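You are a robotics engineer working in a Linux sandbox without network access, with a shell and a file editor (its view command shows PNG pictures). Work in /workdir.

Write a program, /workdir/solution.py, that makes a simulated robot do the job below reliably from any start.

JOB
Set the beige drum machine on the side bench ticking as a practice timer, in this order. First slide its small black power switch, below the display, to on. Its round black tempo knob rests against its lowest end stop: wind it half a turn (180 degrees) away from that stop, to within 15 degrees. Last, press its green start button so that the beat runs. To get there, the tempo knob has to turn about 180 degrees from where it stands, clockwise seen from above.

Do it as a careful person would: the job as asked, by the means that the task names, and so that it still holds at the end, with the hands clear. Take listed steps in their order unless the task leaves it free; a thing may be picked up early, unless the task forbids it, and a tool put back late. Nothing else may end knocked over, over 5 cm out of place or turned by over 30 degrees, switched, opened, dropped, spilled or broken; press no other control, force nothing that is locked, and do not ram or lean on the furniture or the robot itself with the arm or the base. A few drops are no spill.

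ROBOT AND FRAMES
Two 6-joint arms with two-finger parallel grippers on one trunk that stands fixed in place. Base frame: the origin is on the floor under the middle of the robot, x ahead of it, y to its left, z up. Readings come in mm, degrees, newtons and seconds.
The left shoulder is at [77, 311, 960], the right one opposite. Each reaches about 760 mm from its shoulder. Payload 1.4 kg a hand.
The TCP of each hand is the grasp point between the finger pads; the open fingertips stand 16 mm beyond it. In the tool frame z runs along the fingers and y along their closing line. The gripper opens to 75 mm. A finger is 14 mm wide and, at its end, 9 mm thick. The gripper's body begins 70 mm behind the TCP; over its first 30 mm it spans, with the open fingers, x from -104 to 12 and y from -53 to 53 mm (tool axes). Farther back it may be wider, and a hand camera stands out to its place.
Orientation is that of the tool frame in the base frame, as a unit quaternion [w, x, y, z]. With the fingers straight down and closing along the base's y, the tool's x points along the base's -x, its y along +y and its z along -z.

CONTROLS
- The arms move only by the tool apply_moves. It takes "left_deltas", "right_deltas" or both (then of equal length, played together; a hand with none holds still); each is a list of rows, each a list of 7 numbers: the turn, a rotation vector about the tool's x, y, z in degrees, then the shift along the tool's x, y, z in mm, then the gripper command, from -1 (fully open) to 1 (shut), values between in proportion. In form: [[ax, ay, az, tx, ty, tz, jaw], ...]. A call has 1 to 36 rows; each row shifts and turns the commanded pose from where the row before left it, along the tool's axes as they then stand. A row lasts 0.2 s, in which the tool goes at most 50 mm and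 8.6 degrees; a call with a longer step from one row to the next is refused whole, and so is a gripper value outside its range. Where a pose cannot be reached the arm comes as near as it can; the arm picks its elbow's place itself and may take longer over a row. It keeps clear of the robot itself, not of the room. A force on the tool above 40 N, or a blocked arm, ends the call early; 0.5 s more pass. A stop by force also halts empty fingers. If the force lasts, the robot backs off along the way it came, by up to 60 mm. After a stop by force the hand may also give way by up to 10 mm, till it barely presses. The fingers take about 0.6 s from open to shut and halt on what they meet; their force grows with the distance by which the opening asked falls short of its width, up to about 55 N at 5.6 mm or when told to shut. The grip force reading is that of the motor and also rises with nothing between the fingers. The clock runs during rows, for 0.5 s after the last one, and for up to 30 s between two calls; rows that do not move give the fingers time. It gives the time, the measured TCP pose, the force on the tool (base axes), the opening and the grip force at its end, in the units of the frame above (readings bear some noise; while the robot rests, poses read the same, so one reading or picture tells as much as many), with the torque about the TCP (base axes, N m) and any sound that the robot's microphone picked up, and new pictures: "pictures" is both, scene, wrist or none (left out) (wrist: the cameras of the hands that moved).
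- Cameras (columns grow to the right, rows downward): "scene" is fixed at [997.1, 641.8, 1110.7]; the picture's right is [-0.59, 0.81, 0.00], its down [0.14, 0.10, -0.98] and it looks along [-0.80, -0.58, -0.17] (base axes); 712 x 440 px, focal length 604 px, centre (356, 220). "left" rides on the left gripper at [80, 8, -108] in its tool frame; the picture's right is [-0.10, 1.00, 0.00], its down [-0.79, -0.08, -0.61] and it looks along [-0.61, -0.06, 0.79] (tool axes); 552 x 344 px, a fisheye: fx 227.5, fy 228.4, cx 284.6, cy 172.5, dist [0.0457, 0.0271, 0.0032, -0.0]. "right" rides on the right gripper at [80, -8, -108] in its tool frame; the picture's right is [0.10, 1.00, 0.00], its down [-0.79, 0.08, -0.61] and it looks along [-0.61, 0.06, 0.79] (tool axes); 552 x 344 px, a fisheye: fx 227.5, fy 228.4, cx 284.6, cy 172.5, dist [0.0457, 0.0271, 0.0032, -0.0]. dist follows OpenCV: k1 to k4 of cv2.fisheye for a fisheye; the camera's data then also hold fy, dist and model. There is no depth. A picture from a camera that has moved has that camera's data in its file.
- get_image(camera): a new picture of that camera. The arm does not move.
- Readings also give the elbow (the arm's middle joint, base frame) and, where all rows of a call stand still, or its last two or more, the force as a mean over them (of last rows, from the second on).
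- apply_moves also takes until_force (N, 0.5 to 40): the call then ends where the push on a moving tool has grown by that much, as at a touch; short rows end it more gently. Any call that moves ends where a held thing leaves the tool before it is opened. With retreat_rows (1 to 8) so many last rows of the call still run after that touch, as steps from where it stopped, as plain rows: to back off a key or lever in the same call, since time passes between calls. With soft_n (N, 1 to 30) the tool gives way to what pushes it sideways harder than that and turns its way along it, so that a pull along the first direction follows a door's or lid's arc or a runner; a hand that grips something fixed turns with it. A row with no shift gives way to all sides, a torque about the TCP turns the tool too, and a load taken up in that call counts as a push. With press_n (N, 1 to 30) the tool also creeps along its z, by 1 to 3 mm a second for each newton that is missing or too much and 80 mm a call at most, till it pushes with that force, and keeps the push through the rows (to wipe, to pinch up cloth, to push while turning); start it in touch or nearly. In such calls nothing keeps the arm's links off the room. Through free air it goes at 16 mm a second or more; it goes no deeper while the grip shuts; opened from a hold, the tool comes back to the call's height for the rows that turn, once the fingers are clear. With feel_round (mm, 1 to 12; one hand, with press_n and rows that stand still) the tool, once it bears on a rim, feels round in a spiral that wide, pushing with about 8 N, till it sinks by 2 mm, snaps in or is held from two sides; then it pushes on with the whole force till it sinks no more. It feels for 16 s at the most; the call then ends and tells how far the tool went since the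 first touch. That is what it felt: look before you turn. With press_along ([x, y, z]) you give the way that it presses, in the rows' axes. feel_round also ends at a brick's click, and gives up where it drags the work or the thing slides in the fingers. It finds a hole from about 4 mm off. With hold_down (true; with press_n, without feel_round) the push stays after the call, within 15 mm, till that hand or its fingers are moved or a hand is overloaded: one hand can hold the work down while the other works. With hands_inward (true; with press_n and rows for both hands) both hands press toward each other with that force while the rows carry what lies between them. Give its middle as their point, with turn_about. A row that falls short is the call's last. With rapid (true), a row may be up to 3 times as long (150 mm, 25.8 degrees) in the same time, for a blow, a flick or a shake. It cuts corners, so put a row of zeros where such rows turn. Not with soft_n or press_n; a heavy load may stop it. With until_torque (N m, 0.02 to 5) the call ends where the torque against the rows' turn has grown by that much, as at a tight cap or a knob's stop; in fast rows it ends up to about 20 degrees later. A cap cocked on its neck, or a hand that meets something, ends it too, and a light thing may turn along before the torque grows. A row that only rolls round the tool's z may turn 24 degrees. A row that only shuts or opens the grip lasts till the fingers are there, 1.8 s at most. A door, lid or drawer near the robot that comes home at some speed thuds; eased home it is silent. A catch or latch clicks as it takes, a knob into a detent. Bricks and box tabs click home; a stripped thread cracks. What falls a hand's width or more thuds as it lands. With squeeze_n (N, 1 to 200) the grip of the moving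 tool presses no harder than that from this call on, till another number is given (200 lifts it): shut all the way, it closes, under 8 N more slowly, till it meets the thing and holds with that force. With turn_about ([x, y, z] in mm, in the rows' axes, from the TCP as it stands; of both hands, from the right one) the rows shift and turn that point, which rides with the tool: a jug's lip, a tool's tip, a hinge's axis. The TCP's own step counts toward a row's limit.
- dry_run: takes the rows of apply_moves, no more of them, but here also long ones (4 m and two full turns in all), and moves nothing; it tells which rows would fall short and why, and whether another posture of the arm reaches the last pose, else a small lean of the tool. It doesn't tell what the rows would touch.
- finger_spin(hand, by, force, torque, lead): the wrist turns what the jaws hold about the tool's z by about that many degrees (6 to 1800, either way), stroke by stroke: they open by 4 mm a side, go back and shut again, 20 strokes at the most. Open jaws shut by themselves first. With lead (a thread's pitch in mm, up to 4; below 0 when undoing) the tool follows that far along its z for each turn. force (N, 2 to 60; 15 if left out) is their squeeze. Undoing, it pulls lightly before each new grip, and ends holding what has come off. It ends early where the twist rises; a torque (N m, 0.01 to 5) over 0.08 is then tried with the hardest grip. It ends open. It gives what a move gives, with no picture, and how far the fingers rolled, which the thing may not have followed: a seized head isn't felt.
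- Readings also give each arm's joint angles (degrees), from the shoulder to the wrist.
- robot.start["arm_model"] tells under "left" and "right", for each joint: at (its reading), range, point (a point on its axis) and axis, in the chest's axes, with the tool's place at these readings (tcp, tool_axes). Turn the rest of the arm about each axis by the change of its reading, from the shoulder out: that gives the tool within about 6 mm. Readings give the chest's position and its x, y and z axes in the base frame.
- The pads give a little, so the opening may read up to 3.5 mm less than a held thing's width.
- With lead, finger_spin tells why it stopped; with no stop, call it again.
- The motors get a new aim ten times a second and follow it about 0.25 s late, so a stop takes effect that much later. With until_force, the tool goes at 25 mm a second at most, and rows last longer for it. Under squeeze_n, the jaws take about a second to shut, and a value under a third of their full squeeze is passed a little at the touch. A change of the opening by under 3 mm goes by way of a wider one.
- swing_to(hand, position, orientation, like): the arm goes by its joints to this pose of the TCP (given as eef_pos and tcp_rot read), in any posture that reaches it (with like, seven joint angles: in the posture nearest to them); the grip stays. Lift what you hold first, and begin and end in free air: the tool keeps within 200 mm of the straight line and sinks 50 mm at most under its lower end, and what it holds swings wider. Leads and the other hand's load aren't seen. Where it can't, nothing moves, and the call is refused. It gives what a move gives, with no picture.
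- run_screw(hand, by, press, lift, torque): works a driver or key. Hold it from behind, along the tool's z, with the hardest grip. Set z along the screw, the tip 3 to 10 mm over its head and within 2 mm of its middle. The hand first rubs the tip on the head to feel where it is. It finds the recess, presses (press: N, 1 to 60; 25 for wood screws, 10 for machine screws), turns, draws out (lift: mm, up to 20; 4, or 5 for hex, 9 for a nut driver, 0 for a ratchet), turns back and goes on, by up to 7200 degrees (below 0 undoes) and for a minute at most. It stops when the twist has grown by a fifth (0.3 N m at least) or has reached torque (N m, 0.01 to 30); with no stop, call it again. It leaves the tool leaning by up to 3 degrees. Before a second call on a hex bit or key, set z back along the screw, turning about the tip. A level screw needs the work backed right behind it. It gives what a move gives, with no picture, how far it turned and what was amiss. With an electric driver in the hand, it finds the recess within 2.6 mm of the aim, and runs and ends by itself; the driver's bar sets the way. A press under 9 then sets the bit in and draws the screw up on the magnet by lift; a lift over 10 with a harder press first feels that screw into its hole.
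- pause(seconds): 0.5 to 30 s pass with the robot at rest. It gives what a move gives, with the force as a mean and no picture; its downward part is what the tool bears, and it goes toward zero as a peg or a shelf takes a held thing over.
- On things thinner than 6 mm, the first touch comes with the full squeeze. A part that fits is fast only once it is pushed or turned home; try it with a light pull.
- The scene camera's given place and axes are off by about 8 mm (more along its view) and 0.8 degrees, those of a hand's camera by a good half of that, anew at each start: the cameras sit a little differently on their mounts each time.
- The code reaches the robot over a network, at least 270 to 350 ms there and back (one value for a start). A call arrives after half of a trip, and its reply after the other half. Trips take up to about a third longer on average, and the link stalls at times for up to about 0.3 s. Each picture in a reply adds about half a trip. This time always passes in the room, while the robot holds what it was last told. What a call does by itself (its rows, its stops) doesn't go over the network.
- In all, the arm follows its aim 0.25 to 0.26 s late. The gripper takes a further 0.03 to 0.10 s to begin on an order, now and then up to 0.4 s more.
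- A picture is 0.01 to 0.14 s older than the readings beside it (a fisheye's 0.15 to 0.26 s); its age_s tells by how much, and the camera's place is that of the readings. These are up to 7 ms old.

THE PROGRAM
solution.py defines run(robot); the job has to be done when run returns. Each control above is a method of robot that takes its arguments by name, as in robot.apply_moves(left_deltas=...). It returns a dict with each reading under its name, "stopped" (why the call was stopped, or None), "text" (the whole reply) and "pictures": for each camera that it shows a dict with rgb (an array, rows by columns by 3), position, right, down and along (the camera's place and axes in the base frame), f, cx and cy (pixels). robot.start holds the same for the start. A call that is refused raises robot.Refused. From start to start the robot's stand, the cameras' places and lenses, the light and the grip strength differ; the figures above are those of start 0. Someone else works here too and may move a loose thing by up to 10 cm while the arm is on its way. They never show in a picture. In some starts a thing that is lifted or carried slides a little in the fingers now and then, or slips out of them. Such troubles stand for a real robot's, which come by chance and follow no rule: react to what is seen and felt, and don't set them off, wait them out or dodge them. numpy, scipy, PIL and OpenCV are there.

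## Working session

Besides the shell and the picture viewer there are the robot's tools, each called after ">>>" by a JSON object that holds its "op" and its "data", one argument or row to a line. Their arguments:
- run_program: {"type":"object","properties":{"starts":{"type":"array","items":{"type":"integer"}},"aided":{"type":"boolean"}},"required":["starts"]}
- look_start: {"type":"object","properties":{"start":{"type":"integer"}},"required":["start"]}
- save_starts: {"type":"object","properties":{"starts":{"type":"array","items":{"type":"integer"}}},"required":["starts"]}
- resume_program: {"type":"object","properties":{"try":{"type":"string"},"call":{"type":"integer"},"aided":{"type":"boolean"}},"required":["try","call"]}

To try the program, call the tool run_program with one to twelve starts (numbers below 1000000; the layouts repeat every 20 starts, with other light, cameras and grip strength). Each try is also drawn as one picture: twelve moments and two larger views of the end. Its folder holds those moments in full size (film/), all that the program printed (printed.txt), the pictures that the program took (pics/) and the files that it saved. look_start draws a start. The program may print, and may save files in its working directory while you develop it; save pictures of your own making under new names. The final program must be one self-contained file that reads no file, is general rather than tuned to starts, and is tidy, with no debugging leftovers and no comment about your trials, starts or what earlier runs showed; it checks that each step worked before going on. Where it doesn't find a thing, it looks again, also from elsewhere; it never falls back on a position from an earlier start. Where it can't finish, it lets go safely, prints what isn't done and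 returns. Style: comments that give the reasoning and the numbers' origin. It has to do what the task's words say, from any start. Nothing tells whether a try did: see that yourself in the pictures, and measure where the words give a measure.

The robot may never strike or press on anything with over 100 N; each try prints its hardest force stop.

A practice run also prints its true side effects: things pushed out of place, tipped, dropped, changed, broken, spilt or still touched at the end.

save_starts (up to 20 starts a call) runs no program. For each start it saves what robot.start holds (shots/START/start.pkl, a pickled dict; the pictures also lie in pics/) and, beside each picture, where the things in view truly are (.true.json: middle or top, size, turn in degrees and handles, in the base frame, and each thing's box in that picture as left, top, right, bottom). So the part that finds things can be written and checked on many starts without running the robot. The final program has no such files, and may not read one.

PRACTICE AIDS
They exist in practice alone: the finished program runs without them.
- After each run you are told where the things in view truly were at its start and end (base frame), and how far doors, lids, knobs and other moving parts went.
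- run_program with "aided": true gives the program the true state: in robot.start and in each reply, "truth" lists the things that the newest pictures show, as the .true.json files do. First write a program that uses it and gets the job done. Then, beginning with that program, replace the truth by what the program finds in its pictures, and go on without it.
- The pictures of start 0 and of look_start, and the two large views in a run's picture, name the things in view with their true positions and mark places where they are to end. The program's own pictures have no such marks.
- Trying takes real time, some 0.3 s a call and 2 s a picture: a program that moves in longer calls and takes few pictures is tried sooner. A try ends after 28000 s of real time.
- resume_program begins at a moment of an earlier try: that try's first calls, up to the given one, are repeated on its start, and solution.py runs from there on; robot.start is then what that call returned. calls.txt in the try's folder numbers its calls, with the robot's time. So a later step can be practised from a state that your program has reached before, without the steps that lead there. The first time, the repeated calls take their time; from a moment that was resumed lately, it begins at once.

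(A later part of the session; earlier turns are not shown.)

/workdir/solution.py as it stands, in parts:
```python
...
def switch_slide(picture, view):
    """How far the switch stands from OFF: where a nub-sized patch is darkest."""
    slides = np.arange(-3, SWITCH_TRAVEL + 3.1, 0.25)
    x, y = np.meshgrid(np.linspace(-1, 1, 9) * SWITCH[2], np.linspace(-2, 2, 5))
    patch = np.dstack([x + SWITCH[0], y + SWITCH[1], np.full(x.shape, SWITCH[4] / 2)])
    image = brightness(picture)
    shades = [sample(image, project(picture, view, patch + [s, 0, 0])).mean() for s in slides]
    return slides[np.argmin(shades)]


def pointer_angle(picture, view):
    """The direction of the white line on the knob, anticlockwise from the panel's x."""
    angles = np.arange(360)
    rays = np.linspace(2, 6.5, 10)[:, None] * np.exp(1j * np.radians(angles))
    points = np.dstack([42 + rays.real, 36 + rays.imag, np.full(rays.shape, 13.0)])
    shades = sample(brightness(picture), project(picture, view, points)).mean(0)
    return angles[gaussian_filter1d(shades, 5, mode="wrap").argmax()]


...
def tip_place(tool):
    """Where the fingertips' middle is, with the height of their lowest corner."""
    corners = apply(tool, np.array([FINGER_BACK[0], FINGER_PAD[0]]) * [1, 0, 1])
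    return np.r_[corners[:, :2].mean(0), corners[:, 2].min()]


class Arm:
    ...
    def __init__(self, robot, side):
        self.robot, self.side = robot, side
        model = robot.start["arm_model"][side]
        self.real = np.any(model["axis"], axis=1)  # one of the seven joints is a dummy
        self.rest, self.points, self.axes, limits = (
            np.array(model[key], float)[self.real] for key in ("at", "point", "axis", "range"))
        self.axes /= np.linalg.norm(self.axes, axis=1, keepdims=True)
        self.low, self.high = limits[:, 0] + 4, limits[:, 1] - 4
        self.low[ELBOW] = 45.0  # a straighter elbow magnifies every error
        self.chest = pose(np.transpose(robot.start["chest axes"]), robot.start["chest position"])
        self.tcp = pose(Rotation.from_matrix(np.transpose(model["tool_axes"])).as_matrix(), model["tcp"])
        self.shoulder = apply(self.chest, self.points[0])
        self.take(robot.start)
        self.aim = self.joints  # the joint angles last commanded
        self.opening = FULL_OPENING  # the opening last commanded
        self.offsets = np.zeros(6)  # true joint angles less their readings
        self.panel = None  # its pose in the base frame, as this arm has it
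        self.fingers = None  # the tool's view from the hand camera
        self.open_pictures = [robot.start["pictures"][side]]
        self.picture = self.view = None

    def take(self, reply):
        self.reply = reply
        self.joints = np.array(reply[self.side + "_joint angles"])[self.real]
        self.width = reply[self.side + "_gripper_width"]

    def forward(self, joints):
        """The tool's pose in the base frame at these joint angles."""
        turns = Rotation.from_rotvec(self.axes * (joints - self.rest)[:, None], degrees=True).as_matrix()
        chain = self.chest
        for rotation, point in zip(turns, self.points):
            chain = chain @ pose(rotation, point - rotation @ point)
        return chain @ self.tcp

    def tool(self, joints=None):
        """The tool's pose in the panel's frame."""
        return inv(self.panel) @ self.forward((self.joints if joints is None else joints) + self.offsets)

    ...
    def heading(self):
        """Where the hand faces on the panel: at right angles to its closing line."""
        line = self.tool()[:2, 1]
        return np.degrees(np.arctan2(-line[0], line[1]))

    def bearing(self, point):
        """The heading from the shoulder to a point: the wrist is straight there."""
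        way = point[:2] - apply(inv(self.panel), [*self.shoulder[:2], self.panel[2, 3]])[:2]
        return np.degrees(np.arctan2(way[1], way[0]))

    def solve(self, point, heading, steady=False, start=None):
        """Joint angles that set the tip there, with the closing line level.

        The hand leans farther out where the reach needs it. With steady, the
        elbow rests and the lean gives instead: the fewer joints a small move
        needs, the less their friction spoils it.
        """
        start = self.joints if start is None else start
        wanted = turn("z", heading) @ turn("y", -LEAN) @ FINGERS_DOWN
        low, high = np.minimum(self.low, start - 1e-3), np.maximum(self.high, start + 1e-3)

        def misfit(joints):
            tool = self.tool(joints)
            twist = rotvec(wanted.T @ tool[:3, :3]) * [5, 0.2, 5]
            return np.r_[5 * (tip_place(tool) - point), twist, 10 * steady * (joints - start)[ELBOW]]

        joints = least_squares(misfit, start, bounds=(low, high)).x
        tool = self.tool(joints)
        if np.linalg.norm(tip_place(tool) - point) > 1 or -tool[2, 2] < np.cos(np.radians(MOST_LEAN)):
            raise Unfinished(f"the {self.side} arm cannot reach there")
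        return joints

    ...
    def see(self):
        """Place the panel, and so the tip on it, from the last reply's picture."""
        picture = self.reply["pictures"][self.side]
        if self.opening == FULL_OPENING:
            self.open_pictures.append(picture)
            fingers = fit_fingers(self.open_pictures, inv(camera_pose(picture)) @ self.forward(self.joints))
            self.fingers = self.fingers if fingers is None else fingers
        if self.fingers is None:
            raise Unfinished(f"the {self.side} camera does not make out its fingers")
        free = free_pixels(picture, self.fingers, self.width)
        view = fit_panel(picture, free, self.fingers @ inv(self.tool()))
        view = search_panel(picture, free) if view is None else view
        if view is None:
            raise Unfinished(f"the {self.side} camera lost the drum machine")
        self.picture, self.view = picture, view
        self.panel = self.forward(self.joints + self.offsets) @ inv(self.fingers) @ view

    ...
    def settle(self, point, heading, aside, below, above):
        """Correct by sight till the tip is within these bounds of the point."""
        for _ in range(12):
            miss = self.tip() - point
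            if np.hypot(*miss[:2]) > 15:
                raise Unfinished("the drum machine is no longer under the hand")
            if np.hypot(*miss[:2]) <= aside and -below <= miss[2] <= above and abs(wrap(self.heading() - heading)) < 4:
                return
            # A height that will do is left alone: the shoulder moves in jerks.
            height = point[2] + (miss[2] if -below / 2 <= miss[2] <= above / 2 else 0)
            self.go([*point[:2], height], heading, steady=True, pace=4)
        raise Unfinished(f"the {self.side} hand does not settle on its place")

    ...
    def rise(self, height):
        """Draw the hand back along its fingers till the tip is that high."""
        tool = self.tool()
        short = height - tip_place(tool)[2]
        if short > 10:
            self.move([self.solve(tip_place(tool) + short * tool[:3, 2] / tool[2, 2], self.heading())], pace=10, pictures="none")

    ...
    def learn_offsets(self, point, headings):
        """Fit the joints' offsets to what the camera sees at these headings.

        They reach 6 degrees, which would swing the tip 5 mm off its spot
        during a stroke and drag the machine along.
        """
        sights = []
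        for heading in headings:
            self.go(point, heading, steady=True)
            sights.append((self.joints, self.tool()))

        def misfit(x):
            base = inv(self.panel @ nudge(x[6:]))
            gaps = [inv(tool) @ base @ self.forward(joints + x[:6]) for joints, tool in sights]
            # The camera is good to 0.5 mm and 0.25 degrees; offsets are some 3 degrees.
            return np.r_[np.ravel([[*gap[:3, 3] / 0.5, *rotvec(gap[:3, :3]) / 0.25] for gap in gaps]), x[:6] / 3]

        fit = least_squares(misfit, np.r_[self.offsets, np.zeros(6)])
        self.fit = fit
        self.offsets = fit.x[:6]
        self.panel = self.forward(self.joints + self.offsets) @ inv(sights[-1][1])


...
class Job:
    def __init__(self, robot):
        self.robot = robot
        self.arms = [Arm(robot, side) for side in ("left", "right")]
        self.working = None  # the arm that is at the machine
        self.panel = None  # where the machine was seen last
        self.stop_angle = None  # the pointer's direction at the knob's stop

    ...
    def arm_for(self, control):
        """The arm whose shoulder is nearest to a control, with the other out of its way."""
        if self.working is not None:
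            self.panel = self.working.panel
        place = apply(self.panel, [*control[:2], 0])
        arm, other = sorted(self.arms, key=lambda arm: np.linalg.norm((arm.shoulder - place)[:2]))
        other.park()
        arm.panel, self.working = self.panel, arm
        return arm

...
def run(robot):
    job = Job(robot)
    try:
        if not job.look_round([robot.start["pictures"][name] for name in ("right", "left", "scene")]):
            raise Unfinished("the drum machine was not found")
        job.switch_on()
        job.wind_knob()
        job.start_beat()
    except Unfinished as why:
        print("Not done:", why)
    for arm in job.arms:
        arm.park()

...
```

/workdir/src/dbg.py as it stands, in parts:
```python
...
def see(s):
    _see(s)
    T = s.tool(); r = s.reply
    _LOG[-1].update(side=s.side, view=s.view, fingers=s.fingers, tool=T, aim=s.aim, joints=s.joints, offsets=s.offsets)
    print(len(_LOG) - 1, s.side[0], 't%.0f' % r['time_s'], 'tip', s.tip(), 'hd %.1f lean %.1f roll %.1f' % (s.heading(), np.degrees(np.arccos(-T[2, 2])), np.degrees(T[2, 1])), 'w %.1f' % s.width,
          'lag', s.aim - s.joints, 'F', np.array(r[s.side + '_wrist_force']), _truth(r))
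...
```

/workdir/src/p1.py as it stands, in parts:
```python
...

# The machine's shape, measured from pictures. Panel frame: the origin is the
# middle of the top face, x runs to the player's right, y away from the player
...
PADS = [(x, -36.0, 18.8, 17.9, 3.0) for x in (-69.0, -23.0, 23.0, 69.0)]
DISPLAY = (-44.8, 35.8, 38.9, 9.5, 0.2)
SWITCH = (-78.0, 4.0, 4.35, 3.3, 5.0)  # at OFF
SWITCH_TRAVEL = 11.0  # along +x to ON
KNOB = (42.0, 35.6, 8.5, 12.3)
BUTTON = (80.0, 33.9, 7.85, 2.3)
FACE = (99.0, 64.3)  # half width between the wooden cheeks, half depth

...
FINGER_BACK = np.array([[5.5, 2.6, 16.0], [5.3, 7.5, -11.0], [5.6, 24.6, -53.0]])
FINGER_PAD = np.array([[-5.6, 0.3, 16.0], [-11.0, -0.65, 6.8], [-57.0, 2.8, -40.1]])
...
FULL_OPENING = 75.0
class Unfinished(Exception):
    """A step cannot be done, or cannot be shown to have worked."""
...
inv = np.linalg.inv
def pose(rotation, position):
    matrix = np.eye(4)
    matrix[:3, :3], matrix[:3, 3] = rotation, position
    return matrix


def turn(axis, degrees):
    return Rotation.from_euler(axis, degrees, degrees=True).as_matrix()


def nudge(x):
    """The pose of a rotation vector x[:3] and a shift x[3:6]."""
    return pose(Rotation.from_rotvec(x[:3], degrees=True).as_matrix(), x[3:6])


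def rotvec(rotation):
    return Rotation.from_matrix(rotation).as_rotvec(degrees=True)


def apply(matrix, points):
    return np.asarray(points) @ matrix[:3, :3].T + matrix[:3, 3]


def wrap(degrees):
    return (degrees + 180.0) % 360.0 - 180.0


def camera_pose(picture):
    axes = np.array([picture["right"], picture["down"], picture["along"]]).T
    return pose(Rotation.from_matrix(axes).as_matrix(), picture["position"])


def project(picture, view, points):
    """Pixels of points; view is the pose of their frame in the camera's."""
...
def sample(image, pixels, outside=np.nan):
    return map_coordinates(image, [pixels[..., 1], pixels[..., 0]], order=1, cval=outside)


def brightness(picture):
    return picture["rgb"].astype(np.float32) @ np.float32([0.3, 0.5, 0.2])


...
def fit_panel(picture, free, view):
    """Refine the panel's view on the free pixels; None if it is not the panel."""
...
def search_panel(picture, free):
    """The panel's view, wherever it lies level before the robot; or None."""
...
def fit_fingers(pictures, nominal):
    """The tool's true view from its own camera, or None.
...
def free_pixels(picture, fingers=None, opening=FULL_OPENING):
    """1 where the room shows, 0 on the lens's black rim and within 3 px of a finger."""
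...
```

```bash
cd /workdir; cp src/p2.py dev/p2_old.py; cat > src/p2.py <<'E'


# ------------------------------------------------------ reading the controls


def patch(picture, view, x, y, z):
    """The colours at a grid of places on the panel, one row a place."""
    x, y = (axis.ravel() for axis in np.meshgrid(x, y))
    pixels = project(picture, view, np.c_[x, y, np.full(len(x), z)])
    return np.transpose([sample(np.float32(picture["rgb"][..., k]), pixels) for k in range(3)])


def switch_slide(picture, view):
    """How far the switch stands from OFF: where a nub-sized patch is darkest."""
    x, y, half_x, _, height = SWITCH
    slides = np.arange(-3, SWITCH_TRAVEL + 3.1, 0.25)
    nub = x + np.linspace(-half_x, half_x, 9)
    shades = [patch(picture, view, nub + s, y + np.arange(-2, 3), height / 2).mean() for s in slides]
    return slides[np.argmin(shades)]


def display_lit(picture, view):
    """Whether the display's brightest part glows green; off, it is nearly black."""
    x, y, half_x, half_y, height = DISPLAY
    span = np.linspace(-0.8, 0.8, 20)
    colours = patch(picture, view, x + half_x * span, y + half_y * span, height)
    pads = patch(picture, view, [pad[0] for pad in PADS], PADS[0][1] + np.array([-12, 12]), PADS[0][4])
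    return np.percentile(colours[:, 1], 80) > 2 * np.median(pads[:, 1])


def pointer_angle(picture, view):
    """The direction of the white line on the knob, anticlockwise from the panel's x."""
    x, y, inner, outer, height = POINTER
    angles = np.arange(360)
    rays = np.linspace(inner, outer, 12)[:, None] * np.exp(1j * np.radians(angles))
    points = np.dstack([x + rays.real, y + rays.imag, np.full(rays.shape, height)])
    shades = sample(brightness(picture), project(picture, view, points)).mean(0)
    shades = gaussian_filter1d(shades, 4, mode="wrap")
    if not shades.max() > 1.5 * np.median(shades):
        raise Unfinished("the knob's pointer cannot be made out")
    return angles[shades.argmax()]


def lamp_state(picture, view):
    """The run lamp: True if it glows red, False if it is dark, None if unclear."""
    span = np.arange(-4, 4.1, 0.25)
    colours = patch(picture, view, LAMP[0] + span, LAMP[1] + span, 0.5)
    colours /= np.median(colours, axis=0)  # against the beige round it, whatever the light
    lamp_state.last = (colours[:, 0] - colours[:, 2]).max(), colours[:, 0].min()
    if colours[:, 0].min() < 0.7:
        return False
    return True if (colours[:, 0] - colours[:, 2]).max() > 0.1 else None


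# ------------------------------------------------------------------- the arm

ELBOW = 2
# The TCP lies 44 mm off the roll axis and 250 mm below the wrist. Leaning out
# by that ratio sets the wrist right over the fingertips, so the hand can turn
# on the spot while the heavy joints rest.
LEAN = 10.0
MOST_LEAN = 42.0  # beyond this the camera comes within 40 mm of the panel
FINGERS_DOWN = np.diag([-1.0, 1.0, -1.0])
# Friction lets the tip rest anywhere within about 2.5 mm sideways and 8 mm in
# height of its aim, by the way each joint last turned. So a fine move always
# ends with the same run, from this offset (outward from the shoulder, to the
# left, up), which spans that slack: the lag then repeats within a millimetre.
RUN_IN = np.array([-7.0, 4.0, 16.0])
# Hand straight ahead of its own shoulder, at the height at which it starts.
PARKED = np.array([0.0, 5.0, 90.0, 85.0, 90.0, 0.0])


def tip_place(tool):
    """Where the fingertips' middle is, with the height of their lowest corner."""
    corners = apply(tool, np.array([FINGER_BACK[0], FINGER_PAD[0]]) * [1, 0, 1])
    return np.r_[corners[:, :2].mean(0), corners[:, 2].min()]


class Arm:
    """One arm, steered by its camera toward places in the panel's frame."""

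    def __init__(self, robot, side):
        self.robot, self.side = robot, side
        model = robot.start["arm_model"][side]
        self.real = np.any(model["axis"], axis=1)  # one of the seven joints is a dummy
        self.rest, self.points, self.axes, limits = (
            np.array(model[key], float)[self.real] for key in ("at", "point", "axis", "range"))
        self.axes /= np.linalg.norm(self.axes, axis=1, keepdims=True)
        self.low, self.high = limits[:, 0] + 4, limits[:, 1] - 4  # room for the lag
        self.low[ELBOW] = 45.0  # a straighter elbow magnifies every error
        self.chest = pose(np.transpose(robot.start["chest axes"]), robot.start["chest position"])
        self.tcp = pose(Rotation.from_matrix(np.transpose(model["tool_axes"])).as_matrix(), model["tcp"])
        self.shoulder = apply(self.chest, self.points[0])
        self.take(robot.start)
        self.aim = self.joints  # the joint angles last commanded
        self.lag = np.zeros(6)  # aim less readings after the last run-in
        self.opening = FULL_OPENING  # the opening last commanded
        self.offsets = np.zeros(6)  # true joint angles less their readings
        self.panel = None  # its pose in the base frame, as this arm has it
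        self.fingers = None  # the tool's view from the hand camera
        self.open_pictures = [robot.start["pictures"][side]]
        self.sight = None  # the last picture and the panel's view in it

    def take(self, reply):
        self.reply = reply
        self.joints = np.array(reply[self.side + "_joint angles"])[self.real]
        self.width = reply[self.side + "_gripper_width"]

    def forward(self, joints):
        """The tool's pose in the base frame at these joint angles."""
        turns = Rotation.from_rotvec(self.axes * (joints - self.rest)[:, None], degrees=True).as_matrix()
        chain = self.chest
        for rotation, point in zip(turns, self.points):
            chain = chain @ pose(rotation, point - rotation @ point)
        return chain @ self.tcp

    def tool(self, joints=None):
        """The tool's pose in the panel's frame."""
        return inv(self.panel) @ self.forward((self.joints if joints is None else joints) + self.offsets)

    def tip(self):
        return tip_place(self.tool())

    def heading(self):
        """Where the hand faces on the panel: at right angles to its closing line."""
        line = self.tool()[:2, 1]
        return np.degrees(np.arctan2(-line[0], line[1]))

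    def bearing(self, point):
        """The heading from the shoulder to a point: the wrist is straight there."""
        way = point[:2] - apply(inv(self.panel), [*self.shoulder[:2], self.panel[2, 3]])[:2]
        return np.degrees(np.arctan2(way[1], way[0]))

    def solve(self, point, heading, start):
        """Joint angles that set the tip there; the hand leans farther out where the reach needs it."""
        wanted = turn("z", heading) @ turn("y", -LEAN) @ FINGERS_DOWN
        low, high = np.minimum(self.low, start - 1e-3), np.maximum(self.high, start + 1e-3)

        def misfit(joints):
            tool = self.tool(joints)
            return np.r_[tip_place(tool) - point, rotvec(wanted.T @ tool[:3, :3]) * [1, 0.04, 1]]

        joints = least_squares(misfit, start, bounds=(low, high)).x
        tool = self.tool(joints)
        if np.linalg.norm(tip_place(tool) - point) > 1 or -tool[2, 2] < np.cos(np.radians(MOST_LEAN)):
            raise Unfinished(f"the {self.side} arm cannot reach there")
        return joints

    def route(self, point, heading):
        """Joint goals along a straight way of the tip, 15 degrees of heading apart."""
        start, facing, goals = self.tip(), self.heading(), [self.joints]
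        swing = wrap(heading - facing)
        for share in np.linspace(0, 1, int(abs(swing) / 15) + 2)[1:]:
            goals.append(self.solve(start + share * (point - start), facing + share * swing, goals[-1]))
        return goals[1:]

    def move(self, legs=(), pictures="wrist", **options):
        """Go through legs of (joint goal, mm a row), then rest till all is still."""
        poses = [self.forward(self.aim)]
        for goal, pace in legs:
            last, self.aim = self.aim, goal + self.lag
            path = [self.forward(joints) for joints in np.linspace(last, self.aim, 9)]
            steps = [inv(a) @ b for a, b in zip(path, path[1:])]
            # A row may turn 8.6 degrees; slow legs turn more slowly too.
            rows = 8 * max(max(np.linalg.norm(step[:3, 3]) / pace for step in steps),
                           max(np.linalg.norm(rotvec(step[:3, :3])) / min(pace, 7) for step in steps))
            poses += [self.forward(joints) for joints in np.linspace(last, self.aim, int(rows) + 2)[1:]]
        # The arm trails by 0.25 s and a picture is up to 0.26 s old.
        poses += [poses[-1]] * 3
        jaw = 1 - 2 * self.opening / FULL_OPENING
        steps = [inv(a) @ b for a, b in zip(poses, poses[1:])]
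        rows = [[*map(float, rotvec(step[:3, :3])), *map(float, step[:3, 3]), jaw] for step in steps]
        while rows:
            batch, rows = rows[:36], rows[36:]
            try:
                self.take(self.robot.apply_moves(
                    **{self.side + "_deltas": batch}, pictures="none" if rows else pictures, **options))
                trouble = self.reply["stopped"] or ("out of reach" in self.reply["text"] and "out of reach")
            except self.robot.Refused as refusal:
                trouble = refusal
            if trouble:
                self.aim, self.lag = self.joints, np.zeros(6)
                raise Unfinished(f"the {self.side} arm did not finish a move: {trouble}")

    def grip(self, opening, **options):
        self.opening = opening
        self.move(**options)

    def see(self):
        """Place the panel, and so the tip on it, from the last reply's picture."""
        picture = self.reply["pictures"][self.side]
        if self.opening == FULL_OPENING:
            self.open_pictures.append(picture)
            fingers = fit_fingers(self.open_pictures, inv(camera_pose(picture)) @ self.forward(self.joints))
            self.fingers = self.fingers if fingers is None else fingers
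        if self.fingers is None:
            raise Unfinished(f"the {self.side} camera does not make out its fingers")
        free = free_pixels(picture, self.fingers, self.width)
        view = fit_panel(picture, free, self.fingers @ inv(self.tool()))
        view = search_panel(picture, free) if view is None else view
        if view is None:
            raise Unfinished(f"the {self.side} camera lost the drum machine")
        self.sight = picture, view
        self.panel = self.forward(self.joints + self.offsets) @ inv(self.fingers) @ view

    def go(self, point, heading, pace=6.0):
        """Set the tip on a point by way of the run-in, and see where it got to."""
        goals = self.route(point + turn("z", self.bearing(point)) @ RUN_IN, heading)
        # The repeated goal is a row of rest, so that the corner is not cut.
        legs = [(goal, pace) for goal in goals + goals[-1:]]
        self.move(legs + [(self.solve(point, heading, goals[-1]), 4.0)])
        self.lag = self.aim - self.joints
        self.see()

    def settle(self, point, heading, aside, height):
        """Correct by sight till the tip is that near to a point, sideways and in height."""
        for _ in range(8):
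            miss = self.tip() - point
            if np.hypot(*miss[:2]) > 15:
                raise Unfinished("the drum machine is no longer under the hand")
            if np.hypot(*miss[:2]) <= aside and abs(miss[2]) <= height and abs(wrap(self.heading() - heading)) < 4:
                return
            self.go(point, heading)
        raise Unfinished(f"the {self.side} hand does not settle on its place")

    def hover(self, point, heading, opening):
        """Come from anywhere to 25 mm over the panel at a point: twice the knob's height."""
        self.rise(55)
        # Before it has seen the panel itself, an arm may be 40 mm off. It
        # stays back a little, so that the fingers do not hide the panel.
        if self.tip()[2] > 130:
            self.go(np.r_[point[:2], 115] + turn("z", heading) @ [-45, 0, 0], heading, 20)
        # Someone may move the machine meanwhile: follow it at a safe height.
        for _ in range(4):
            self.go(np.r_[point[:2], 55], heading, 15)
            if np.hypot(*(self.tip() - point)[:2]) < 15:
                break
        self.grip(opening, pictures="none")
        self.settle(np.r_[point[:2], 25], heading, 4, 4)

    def rise(self, height):
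        """Draw the hand back along its fingers till the tip is that high."""
        tool = self.tool()
        short = height - tip_place(tool)[2]
        if short > 10:
            goals = self.route(tip_place(tool) + short * tool[:3, 2] / tool[2, 2], self.heading())
            self.move([(goal, 10) for goal in goals], pictures="none")

    def park(self):
        """Let go, rise clear of the controls and go home."""
        if np.abs(self.joints - PARKED).max() < 4:
            return
        if self.panel is not None:
            if 0 < self.width < KNOB_OPENING - 3:
                self.grip(KNOB_OPENING, pictures="none")
            self.rise(70)
        self.opening = FULL_OPENING
        self.move([(PARKED, 30)], pictures="none")

    def learn_offsets(self, point, headings):
        """Fit the joints' offsets to what the camera sees at these headings.

        They reach 6 degrees, which would swing the tip 5 mm off its spot
        during a stroke and drag the machine along.
        """
        sights = []
        for heading in headings:
            self.settle(point, heading, 8, 8)
            sights.append((self.joints, self.tool()))

        def misfit(x):
            base = inv(self.panel @ nudge(x[6:]))
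            gaps = [inv(tool) @ base @ self.forward(joints + x[:6]) for joints, tool in sights]
            # The camera is good to 0.5 mm and 0.25 degrees; offsets are some 3 degrees.
            return np.r_[np.ravel([[*gap[:3, 3] / 0.5, *rotvec(gap[:3, :3]) / 0.25] for gap in gaps]), x[:6] / 3]

        self.offsets = least_squares(misfit, np.r_[self.offsets, np.zeros(6)]).x[:6]
        self.panel = self.forward(self.joints + self.offsets) @ inv(sights[-1][1])


# ------------------------------------------------------------------- the job

KNOB_OPENING = 36.0


class Job:
    def __init__(self, robot):
        self.robot = robot
        self.arms = [Arm(robot, side) for side in ("left", "right")]
        self.working = None  # the arm that is at the machine
        self.panel = None  # where the machine was seen last
        self.stop_angle = None  # the pointer's direction at the knob's stop

    def find_in(self, pictures):
        for picture in pictures:
            view = search_panel(picture, free_pixels(picture))
            if view is not None:
                panel = camera_pose(picture) @ view
                self.panel = pose(turn("z", np.degrees(np.arctan2(panel[1, 0], panel[0, 0]))), panel[:3, 3])
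                return True
        return False

    def arm_for(self, control):
        """The arm whose shoulder is nearest to a control, with the other out of its way."""
        if self.working is not None:
            self.panel = self.working.panel
        place = apply(self.panel, [*control[:2], 0])
        arm, other = sorted(self.arms, key=lambda arm: np.linalg.norm((arm.shoulder - place)[:2]))
        other.park()
        arm.panel, self.working = self.panel, arm
        return arm

    def switch_on(self):
        arm = self.arm_for(SWITCH)
        point = np.array([SWITCH[0] + SWITCH_TRAVEL + 2.0, SWITCH[1] + 1, 1.2])
        heading = 90 if abs(wrap(arm.bearing(point) - 90)) < 90 else -90
        arm.hover(point, heading, 48)
        print("slide", switch_slide(*arm.sight), display_lit(*arm.sight))
        arm.settle(point + [0, 0, 9], heading, 3, 3)
        arm.settle(point, heading, 2, 1.3)
        arm.grip(0, squeeze_n=12)
        arm.see()
        arm.grip(40)
        arm.see()
        arm.go(point + [0, 0, 25], heading)
        print("slide", switch_slide(*arm.sight), display_lit(*arm.sight))

    def wind_knob(self):
        arm = self.arm_for(KNOB)
        point = np.array([KNOB[0], KNOB[1], 4.5])
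        middle = arm.bearing(point)
        arm.hover(point, middle, KNOB_OPENING)
        arm.learn_offsets(point + [0, 0, 25], middle + np.array([0, -30, 30]))
        self.stop_angle = pointer_angle(*arm.sight)
        for _ in range(6):
            wound = (self.stop_angle - pointer_angle(*arm.sight) + 45) % 360 - 45
            print("wound", wound, self.stop_angle)
            if abs(180 - wound) < 5:
                return
            stroke = (180 - wound) / np.ceil(abs(180 - wound) / 66)
            arm.settle(point, middle + stroke / 2, 1.8, 1.8)
            arm.grip(0, squeeze_n=15)
            arm.see()
            arm.move([(goal, 5) for goal in arm.route(arm.tip(), arm.heading() - stroke)])
            arm.see()
            arm.grip(KNOB_OPENING)
            arm.see()

    def start_beat(self):
        arm = self.arm_for(BUTTON)
        heading = arm.bearing(np.array(BUTTON))
        point = np.array([*BUTTON[:2], BUTTON[3]]) + turn("z", heading) @ [2, 0, 0]
        arm.hover(point, heading, 0)
        print("lamp", lamp_state(*arm.sight), lamp_state.last)
        arm.settle(point + [0, 0, 6], heading, 1.8, 2)
        print("lamp", lamp_state(*arm.sight), lamp_state.last)
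        down = arm.solve(point - [0, 0, 14], heading, arm.joints)
        up = arm.solve(point + [0, 0, 30], heading, arm.joints)
        arm.move([(down, 5)])
        arm.see()
        arm.move([(up, 10)])
        arm.see()
        for _ in range(6):
            print("lamp", lamp_state(*arm.sight), lamp_state.last)
            arm.move()
            arm.see()


def run(robot):
    job = Job(robot)
    try:
        if not job.find_in([robot.start["pictures"][name] for name in ("right", "left", "scene")]):
            raise Unfinished("the drum machine was not found")
        job.switch_on()
        job.wind_knob()
        job.start_beat()
    except Unfinished as why:
        print("Not done:", why)
    for arm in job.arms:
        arm.park()
E
python - <<'E'
s=open('src/p1.py').read()
s=s.replace('''BUTTON = (80.0, 33.9, 7.85, 2.3)
''','''POINTER = (42.0, 36.0, 1.5, 7.0, 13.4)  # its pivot, inner and outer radius, height
BUTTON = (80.0, 33.9, 7.85, 2.3)
LAMP = (10.6, 35.6)
''')
open('src/p1.py','w').write(s)
s=open('src/dbg.py').read()
s=s.replace("view=s.view","view=s.sight[1]")
open('src/dbg.py','w').write(s)
E
cat src/p1.py src/p2.py src/dbg.py > solution.py; python -c "import solution"
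```

```text
(no output)
```

>>> {"op": "run_program", "data": {
  "starts": [0,1,2],
  "aided": true
}}

```text
start 0: the program ran to its end; ended at 84 s after 20 calls; force stops 0; side effects: none; picture: runs/009_start0/film.png
truly, at the start (base frame, mm): drum machine power switch middle [514.0, 78.0, 788.0], slid to 0.0 (shut 0.0, open 11.0); tempo knob middle [546.0, -42.0, 792.0], turned to 0.0 degrees (shut 0.0, open 270.0); start button middle [544.0, -80.0, 786.0], slid to -0.0 (shut 0.0, open 2.0); clap pad middle [474.0, -69.0, 787.0], slid to -0.0 (shut 0.0, open 2.0); hat pad middle [474.0, -23.0, 787.0], slid to -0.0 (shut 0.0, open 2.0); snare pad middle [474.0, 23.0, 787.0], slid to -0.0 (shut 0.0, open 2.0); drum machine middle [510.0, 0.0, 770.0], turned -90.0 degrees; kick pad middle [474.0, 69.0, 787.0], slid to -0.0 (shut 0.0, open 2.0)
truly, at the end (base frame, mm): drum machine power switch middle [514.0, 61.0, 788.0], slid to 10.9 (shut 0.0, open 11.0); tempo knob middle [546.0, -48.0, 792.0], turned to 0.0 degrees (shut 0.0, open 270.0); start button middle [544.0, -86.0, 786.0], slid to -0.0 (shut 0.0, open 2.0); clap pad middle [474.0, -75.0, 787.0], slid to -0.0 (shut 0.0, open 2.0); kick pad middle [474.0, 63.0, 787.0], slid to -0.0 (shut 0.0, open 2.0); hat pad middle [474.0, -29.0, 787.0], slid to -0.0 (shut 0.0, open 2.0); snare pad middle [474.0, 17.0, 787.0], slid to -0.0 (shut 0.0, open 2.0); drum machine middle [510.0, -6.0, 770.0], turned -90.0 degrees
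truly, parts that move: drum machine power switch slides from 0 (shut) to 11 (open) mm: 0 at the start, 0 to 10.9 on the way, 10.9 at the end; tempo knob turns from 0 (shut) to 270 (open) degrees: 0 at the start, 0 to 0 on the way, 0 at the end; start button slides from 0 (shut) to 2 (open) mm: -0 at the start, -0 to -0 on the way, -0 at the end; clap pad slides from 0 (shut) to 2 (open) mm: -0 at the start, -0 to -0 on the way, -0 at the end; hat pad slides from 0 (shut) to 2 (open) mm: -0 at the start, -0 to -0 on the way, -0 at the end; snare pad slides from 0 (shut) to 2 (open) mm: -0 at the start, -0 to -0 on the way, -0 at the end; kick pad slides from 0 (shut) to 2 (open) mm: -0 at the start, -0 to -0 on the way, -0 at the end; record button slides from 0 (shut) to 2 (open) mm: -0 at the start, -0 to -0 on the way, -0 at the end
3 l t16 tip [-53.2 -38.8 137. ] hd 90.0 lean 15.7 roll 1.4 w 75.1 lag [ 0.1  1.3 -0.7  0.3  0.4  0.3] F [ 0.3  0.5  1.3] sw=0.0 kn=0.0 bt=-0.0 M=[510, 0, 770] -90
4 l t21 tip [-62.6   1.5  51.6] hd 90.2 lean 13.8 roll 0.5 w 75.1 lag [ 0.1  1.  -0.4 -0.1  0.1  0.1] F [-1.7  1.6  1.6] sw=0.0 kn=0.0 bt=-0.0 M=[510, 0, 770] -90
6 l t26 tip [-63.7   5.2  21.5] hd 89.9 lean 12.3 roll 0.1 w 48.0 lag [ 0.1  0.6 -0.2  0.1  0.   0.1] F [ 1.8  0.1  1.3] sw=0.0 kn=0.0 bt=-0.0 M=[510, 0, 770] -90
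slide 0.25 False
7 l t30 tip [-63.4   4.3  14. ] hd 89.8 lean 11.5 roll 0.1 w 48.0 lag [-0.   0.7  0.3 -0.4 -0.1  0.1] F [-2.7  0.8  0. ] sw=0.0 kn=0.0 bt=-0.0 M=[510, 0, 770] -90
8 l t34 tip [-66.8   5.6   9.1] hd 90.3 lean 11.1 roll -0.1 w 48.0 lag [ 0.1  0.6  0.4 -0.6 -0.  -0. ] F [-4.1  2.4  0.4] sw=0.0 kn=0.0 bt=-0.0 M=[510, 0, 770] -90
9 l t37 tip [-66.2   5.6   0.4] hd 90.0 lean 11.0 roll -0.1 w 48.0 lag [ 0.4  0.6  0.  -0.2  0.1  0.2] F [-3.5  2.2  0.2] sw=0.0 kn=0.0 bt=-0.0 M=[510, 0, 770] -90
   TEXT 10 heard: click
10 l t43 tip [-67.    5.5   0.3] hd 90.0 lean 11.1 roll 0.3 w 8.6 lag [ 0.2  0.5  0.3 -0.4 -0.3  0.1] F [ 6.  -2.2  2.5] sw=10.8 kn=0.0 bt=-0.0 M=[510, -2, 770] -90
11 l t45 tip [-72.1   5.6   2. ] hd 90.1 lean 11.2 roll 0.2 w 40.3 lag [ 0.3  0.7  0.2 -0.4 -0.2  0.1] F [ 6.  -2.7  3.6] sw=10.8 kn=0.0 bt=-0.0 M=[510, -6, 770] -90
12 l t50 tip [-64.1   4.9  27.7] hd 89.7 lean 13.0 roll -0.5 w 40.2 lag [ 0.3  0.9 -0.3 -0.   0.4  0.3] F [-2.9  1.5  0.4] sw=10.9 kn=0.0 bt=-0.0 M=[510, -6, 770] -90
slide 11.0 True
15 r t63 tip [ 60.1  -6.2 126.8] hd 115.9 lean 18.3 roll -1.4 w 74.9 lag [-0.2  1.1 -0.5  0.1 -0.3 -0.2] F [-1.1  0.4  1.3] sw=10.9 kn=0.0 bt=-0.0 M=[510, -6, 770] -90
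16 r t67 tip [ 41.4  35.6  55.7] hd 117.7 lean 21.7 roll -0.0 w 74.9 lag [-0.1  0.8  0.4 -0.5 -0.3 -0.1] F [-0.4  0.3  1.7] sw=10.9 kn=0.0 bt=-0.0 M=[510, -6, 770] -90
Not done: the right camera lost the drum machine

start 1: the program ran to its end; ended at 69 s after 18 calls; force stops 0; side effects: none; picture: runs/009_start1/film.png
truly, at the start (base frame, mm): drum machine power switch middle [414.0, 78.0, 788.0], slid to 0.0 (shut 0.0, open 11.0); tempo knob middle [446.0, -42.0, 792.0], turned to 0.0 degrees (shut 0.0, open 270.0); start button middle [444.0, -80.0, 786.0], slid to -0.0 (shut 0.0, open 2.0); clap pad middle [374.0, -69.0, 787.0], slid to -0.0 (shut 0.0, open 2.0); kick pad middle [374.0, 69.0, 787.0], slid to -0.0 (shut 0.0, open 2.0); hat pad middle [374.0, -23.0, 787.0], slid to -0.0 (shut 0.0, open 2.0); snare pad middle [374.0, 23.0, 787.0], slid to -0.0 (shut 0.0, open 2.0); drum machine middle [410.0, 0.0, 770.0], turned -90.0 degrees; orange usb stick middle [562.0, 140.0, 757.0], turned -90.0 degrees; recorder power switch middle [609.0, -234.0, 786.0], slid to 0.0 (shut 0.0, open 11.0); yellow jack plug middle [597.0, 220.0, 759.0], turned -129.0 degrees; record button middle [631.0, -210.0, 784.0], slid to -0.0 (shut 0.0, open 2.0); yellow jack plug middle [597.0, 280.0, 759.0], turned 126.0 degrees; recorder phantom power button middle [635.0, -235.0, 784.0], slid to -0.0 (shut 0.0, open 2.0); field recorder middle [660.0, -230.0, 768.0], turned -79.0 degrees
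truly, at the end (base frame, mm): drum machine power switch middle [414.0, 65.0, 788.0], slid to 11.0 (shut 0.0, open 11.0); tempo knob middle [446.0, -44.0, 792.0], turned to 0.0 degrees (shut 0.0, open 270.0); start button middle [444.0, -82.0, 786.0], slid to -0.0 (shut 0.0, open 2.0); clap pad middle [374.0, -71.0, 787.0], slid to -0.0 (shut 0.0, open 2.0); kick pad middle [374.0, 67.0, 787.0], slid to -0.0 (shut 0.0, open 2.0); hat pad middle [374.0, -25.0, 787.0], slid to -0.0 (shut 0.0, open 2.0); snare pad middle [374.0, 21.0, 787.0], slid to -0.0 (shut 0.0, open 2.0); recorder power switch middle [609.0, -234.0, 786.0], slid to 0.0 (shut 0.0, open 11.0); yellow jack plug middle [597.0, 280.0, 759.0], turned 126.0 degrees; blue jack plug middle [597.0, 370.0, 759.0], turned -129.0 degrees; yellow jack plug middle [597.0, 220.0, 759.0], turned -129.0 degrees; orange usb stick middle [562.0, 140.0, 757.0], turned -90.0 degrees; headphone plug middle [610.0, -367.0, 759.0], turned 90.0 degrees; drum machine middle [410.0, -2.0, 770.0], turned -90.0 degrees; recorder phantom power button middle [635.0, -235.0, 784.0], slid to -0.0 (shut 0.0, open 2.0); play button middle [640.0, -259.0, 784.0], slid to -0.0 (shut 0.0, open 2.0)
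truly, parts that move: drum machine power switch slides from 0 (shut) to 11 (open) mm: 0 at the start, 0 to 11 on the way, 11 at the end; tempo knob turns from 0 (shut) to 270 (open) degrees: 0 at the start, 0 to 0 on the way, 0 at the end; start button slides from 0 (shut) to 2 (open) mm: -0 at the start, -0 to -0 on the way, -0 at the end; clap pad slides from 0 (shut) to 2 (open) mm: -0 at the start, -0 to -0 on the way, -0 at the end; kick pad slides from 0 (shut) to 2 (open) mm: -0 at the start, -0 to -0 on the way, -0 at the end; hat pad slides from 0 (shut) to 2 (open) mm: -0 at the start, -0 to -0 on the way, -0 at the end; snare pad slides from 0 (shut) to 2 (open) mm: -0 at the start, -0 to -0 on the way, -0 at the end; recorder power switch slides from 0 (shut) to 11 (open) mm: 0 at the start, 0 to 0 on the way, 0 at the end
2 l t8 tip [-79.1 -34.1 120. ] hd 85.3 lean 11.0 roll 1.8 w 75.0 lag [ 0.4  0.5  0.4 -0.7  0.5  0.5] F [-1.5  2.3  1.6] sw=0.0 kn=0.0 bt=-0.0 M=[410, 0, 770] -90
3 l t12 tip [-69.2   3.8  52.1] hd 89.8 lean 10.3 roll 0.9 w 75.0 lag [ 0.1  0.6 -0.4 -0.3 -0.4  0.5] F [-4.2  2.5 -1.6] sw=0.0 kn=0.0 bt=-0.0 M=[410, 0, 770] -90
5 l t18 tip [-63.1   7.1  25.1] hd 90.3 lean 10.4 roll -0.5 w 47.9 lag [ 0.2  0.7 -0.5  0.2 -0.2  0.3] F [-2.7  2.2  1.3] sw=0.0 kn=0.0 bt=-0.0 M=[410, 0, 770] -90
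slide 0.0 False
6 l t22 tip [-65.5   3.2   9.3] hd 89.9 lean 9.3 roll 0.2 w 47.9 lag [ 0.2  0.4 -0.3 -0.4 -0.   0.4] F [-3.   2.7 -0.1] sw=0.0 kn=0.0 bt=-0.0 M=[410, 0, 770] -90
7 l t25 tip [-64.7   4.3   1.8] hd 90.0 lean 10.1 roll -0.2 w 47.9 lag [ 0.2  0.8 -0.7 -0.1  0.   0.3] F [-4.   2.3  0.6] sw=0.0 kn=0.0 bt=-0.0 M=[410, 0, 770] -90
   TEXT 8 heard: click
8 l t29 tip [-67.    4.2   1.1] hd 90.2 lean 10.1 roll 0.2 w 8.0 lag [ 0.1  0.6 -0.5 -0.2 -0.3  0.1] F [-1.   1.   2.1] sw=11.0 kn=0.0 bt=-0.0 M=[410, -2, 770] -90
9 l t32 tip [-65.3   6.1   1.1] hd 90.2 lean 10.5 roll -0.2 w 39.9 lag [ 0.1  0.6 -0.5  0.3 -0.2  0.1] F [-2.   1.5 -0.1] sw=11.0 kn=0.0 bt=-0.0 M=[410, -2, 770] -90
10 l t36 tip [-65.5   6.1  25.7] hd 90.1 lean 10.4 roll -0.1 w 39.9 lag [ 0.1  1.  -1.1  0.4 -0.2  0.2] F [-3.9  3.2  0.7] sw=11.0 kn=0.0 bt=-0.0 M=[410, -2, 770] -90
slide 11.25 True
13 r t49 tip [  68.7    7.5  127. ] hd 120.6 lean 7.0 roll -2.4 w 75.5 lag [-0.2  0.8  0.3 -0.4 -0.4 -0.3] F [-0.4  0.5  1.8] sw=11.0 kn=0.0 bt=-0.0 M=[410, -2, 770] -90
14 r t53 tip [ 42.9  34.5  52.4] hd 116.7 lean 9.2 roll -0.2 w 75.5 lag [-0.1  0.7 -0.3 -0.4 -0.4 -0.1] F [-5.3 -3.2 -0.1] sw=11.0 kn=0.0 bt=-0.0 M=[410, -2, 770] -90
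Not done: the right camera lost the drum machine

start 2: the program ran to its end; ended at 166 s after 47 calls; force stops 0; side effects: none; picture: runs/009_start2/film.png
truly, at the start (base frame, mm): drum machine power switch middle [464.0, 78.0, 788.0], slid to 0.0 (shut 0.0, open 11.0); tempo knob middle [496.0, -42.0, 792.0], turned to 0.0 degrees (shut 0.0, open 270.0); start button middle [494.0, -80.0, 786.0], slid to -0.0 (shut 0.0, open 2.0); clap pad middle [424.0, -69.0, 787.0], slid to -0.0 (shut 0.0, open 2.0); hat pad middle [424.0, -23.0, 787.0], slid to -0.0 (shut 0.0, open 2.0); snare pad middle [424.0, 23.0, 787.0], slid to -0.0 (shut 0.0, open 2.0); kick pad middle [424.0, 69.0, 787.0], slid to -0.0 (shut 0.0, open 2.0); drum machine middle [460.0, 0.0, 770.0], turned -90.0 degrees
truly, at the end (base frame, mm): drum machine power switch middle [463.0, 65.0, 788.0], slid to 11.0 (shut 0.0, open 11.0); tempo knob middle [495.0, -44.0, 792.0], turned to 177.0 degrees (shut 0.0, open 270.0); start button middle [493.0, -82.0, 786.0], slid to -0.0 (shut 0.0, open 2.0); clap pad middle [423.0, -71.0, 787.0], slid to -0.0 (shut 0.0, open 2.0); kick pad middle [423.0, 67.0, 787.0], slid to -0.0 (shut 0.0, open 2.0); hat pad middle [423.0, -25.0, 787.0], slid to -0.0 (shut 0.0, open 2.0); snare pad middle [423.0, 21.0, 787.0], slid to -0.0 (shut 0.0, open 2.0); drum machine middle [459.0, -2.0, 770.0], turned -90.0 degrees; recorder power switch middle [659.0, -234.0, 786.0], slid to 0.0 (shut 0.0, open 11.0); yellow jack plug middle [647.0, 280.0, 759.0], turned 126.0 degrees; blue jack plug middle [647.0, 370.0, 759.0], turned -129.0 degrees; orange usb stick middle [612.0, 140.0, 757.0], turned -90.0 degrees; yellow jack plug middle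 [647.0, 220.0, 759.0], turned -129.0 degrees; headphone plug middle [660.0, -367.0, 759.0], turned 90.0 degrees; blue jack plug middle [647.0, 430.0, 759.0], turned 126.0 degrees; record button middle [681.0, -210.0, 784.0], slid to -0.0 (shut 0.0, open 2.0)
truly, parts that move: drum machine power switch slides from 0 (shut) to 11 (open) mm: 0 at the start, 0 to 11 on the way, 11 at the end; tempo knob turns from 0 (shut) to 270 (open) degrees: 0 at the start, 0 to 177 on the way, 177 at the end; start button slides from 0 (shut) to 2 (open) mm: -0 at the start, -0 to 1.5 on the way, -0 at the end; clap pad slides from 0 (shut) to 2 (open) mm: -0 at the start, -0 to -0 on the way, -0 at the end; hat pad slides from 0 (shut) to 2 (open) mm: -0 at the start, -0 to -0 on the way, -0 at the end; snare pad slides from 0 (shut) to 2 (open) mm: -0 at the start, -0 to -0 on the way, -0 at the end; kick pad slides from 0 (shut) to 2 (open) mm: -0 at the start, -0 to -0 on the way, -0 at the end; record button slides from 0 (shut) to 2 (open) mm: -0 at the start, -0 to -0 on the way, -0 at the end
  0.7] hd 91.2 lean 10.0 roll -0.1 w 36.3 lag [-0.1  0.6 -0.  -0.5 -0.1  0.3] F [-1.8 -0.1 -0.2] sw=11.0 kn=177.0 bt=-0.0 M=[459, -2, 770] -90
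wound 180 227
33 r t131 tip [ 76.3  36.6  55.4] hd 116.6 lean 10.6 roll -0.1 w 36.3 lag [-0.3  1.  -0.8 -0.  -0.3 -0.5] F [-3.8 -1.8 -0.2] sw=11.0 kn=177.0 bt=-0.0 M=[459, -2, 770] -90
35 r t138 tip [ 79.1  34.3  24.1] hd 116.7 lean 9.6 roll 0.2 w 1.0 lag [-0.3  0.7 -0.4 -0.5 -0.3 -0.4] F [-6.3 -2.6  0.5] sw=11.0 kn=177.0 bt=-0.0 M=[459, -2, 770] -90
lamp False (np.float32(0.03996703), np.float32(0.2950837))
36 r t141 tip [ 79.3  35.1   9.5] hd 116.7 lean 10.0 roll 0.2 w 1.0 lag [-0.2  1.  -0.8 -0.3 -0.  -0.1] F [-6.2 -2.4  0.8] sw=11.0 kn=177.0 bt=-0.0 M=[459, -2, 770] -90
lamp False (np.float32(0.033785373), np.float32(0.2877596))
   TEXT 37 heard: click
37 r t144 tip [ 78.8  36.7   1.7] hd 116.6 lean 10.0 roll 0.2 w 1.0 lag [-0.1  1.6  1.2 -2.7  0.2 -0.1] F [ 4.1  2.4  5.9] sw=11.0 kn=177.0 bt=1.5 M=[459, -2, 770] -90
38 r t147 tip [ 79.   36.2  22.4] hd 116.5 lean 9.2 roll 0.2 w 1.0 lag [-0.2 -0.6  0.1 -0.3  0.2 -0. ] F [-1.9 -1.3 -1.9] sw=11.0 kn=177.0 bt=-0.0 M=[459, -2, 770] -90
lamp True (np.float32(0.29523385), np.float32(0.9087718))
39 r t149 tip [ 79.   36.3  22.5] hd 116.5 lean 9.3 roll 0.2 w 1.0 lag [-0.2 -0.6  0.1 -0.4  0.2 -0. ] F [-2.6 -1.6 -1.3] sw=11.0 kn=177.0 bt=-0.0 M=[459, -2, 770] -90
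lamp True (np.float32(0.3374715), np.float32(0.93103266))
40 r t151 tip [ 79.   36.5  22.7] hd 116.5 lean 9.3 roll 0.2 w 1.0 lag [-0.2 -0.6  0.2 -0.4  0.2 -0. ] F [-3.1 -1.3 -0.9] sw=11.0 kn=177.0 bt=-0.0 M=[459, -2, 770] -90
lamp True (np.float32(0.33175957), np.float32(0.9251815))
41 r t152 tip [ 78.9  36.6  22.8] hd 116.5 lean 9.3 roll 0.2 w 1.0 lag [-0.2 -0.6  0.2 -0.4  0.2 -0. ] F [-2.6 -0.7 -1. ] sw=11.0 kn=177.0 bt=-0.0 M=[459, -2, 770] -90
lamp True (np.float32(0.31677198), np.float32(0.9123983))
42 r t154 tip [ 78.9  36.7  22.9] hd 116.5 lean 9.4 roll 0.2 w 1.0 lag [-0.2 -0.6  0.2 -0.4  0.2 -0. ] F [-2.9 -1.1 -1.2] sw=11.0 kn=177.0 bt=-0.0 M=[459, -2, 770] -90
lamp True (np.float32(0.23968422), np.float32(0.9115353))
43 r t156 tip [ 78.9  36.8  23.1] hd 116.5 lean 9.4 roll 0.2 w 1.0 lag [-0.2 -0.6  0.2 -0.4  0.2 -0. ] F [-2.6 -0.7 -1.5] sw=11.0 kn=177.0 bt=-0.0 M=[459, -2, 770] -90
lamp True (np.float32(0.3067088), np.float32(0.92843103))
44 r t158 tip [ 78.9  36.9  23.2] hd 116.5 lean 9.4 roll 0.2 w 1.0 lag [-0.2 -0.6  0.2 -0.4  0.2 -0. ] F [-2.   0.1 -2. ] sw=11.0 kn=177.0 bt=-0.0 M=[459, -2, 770] -90
```

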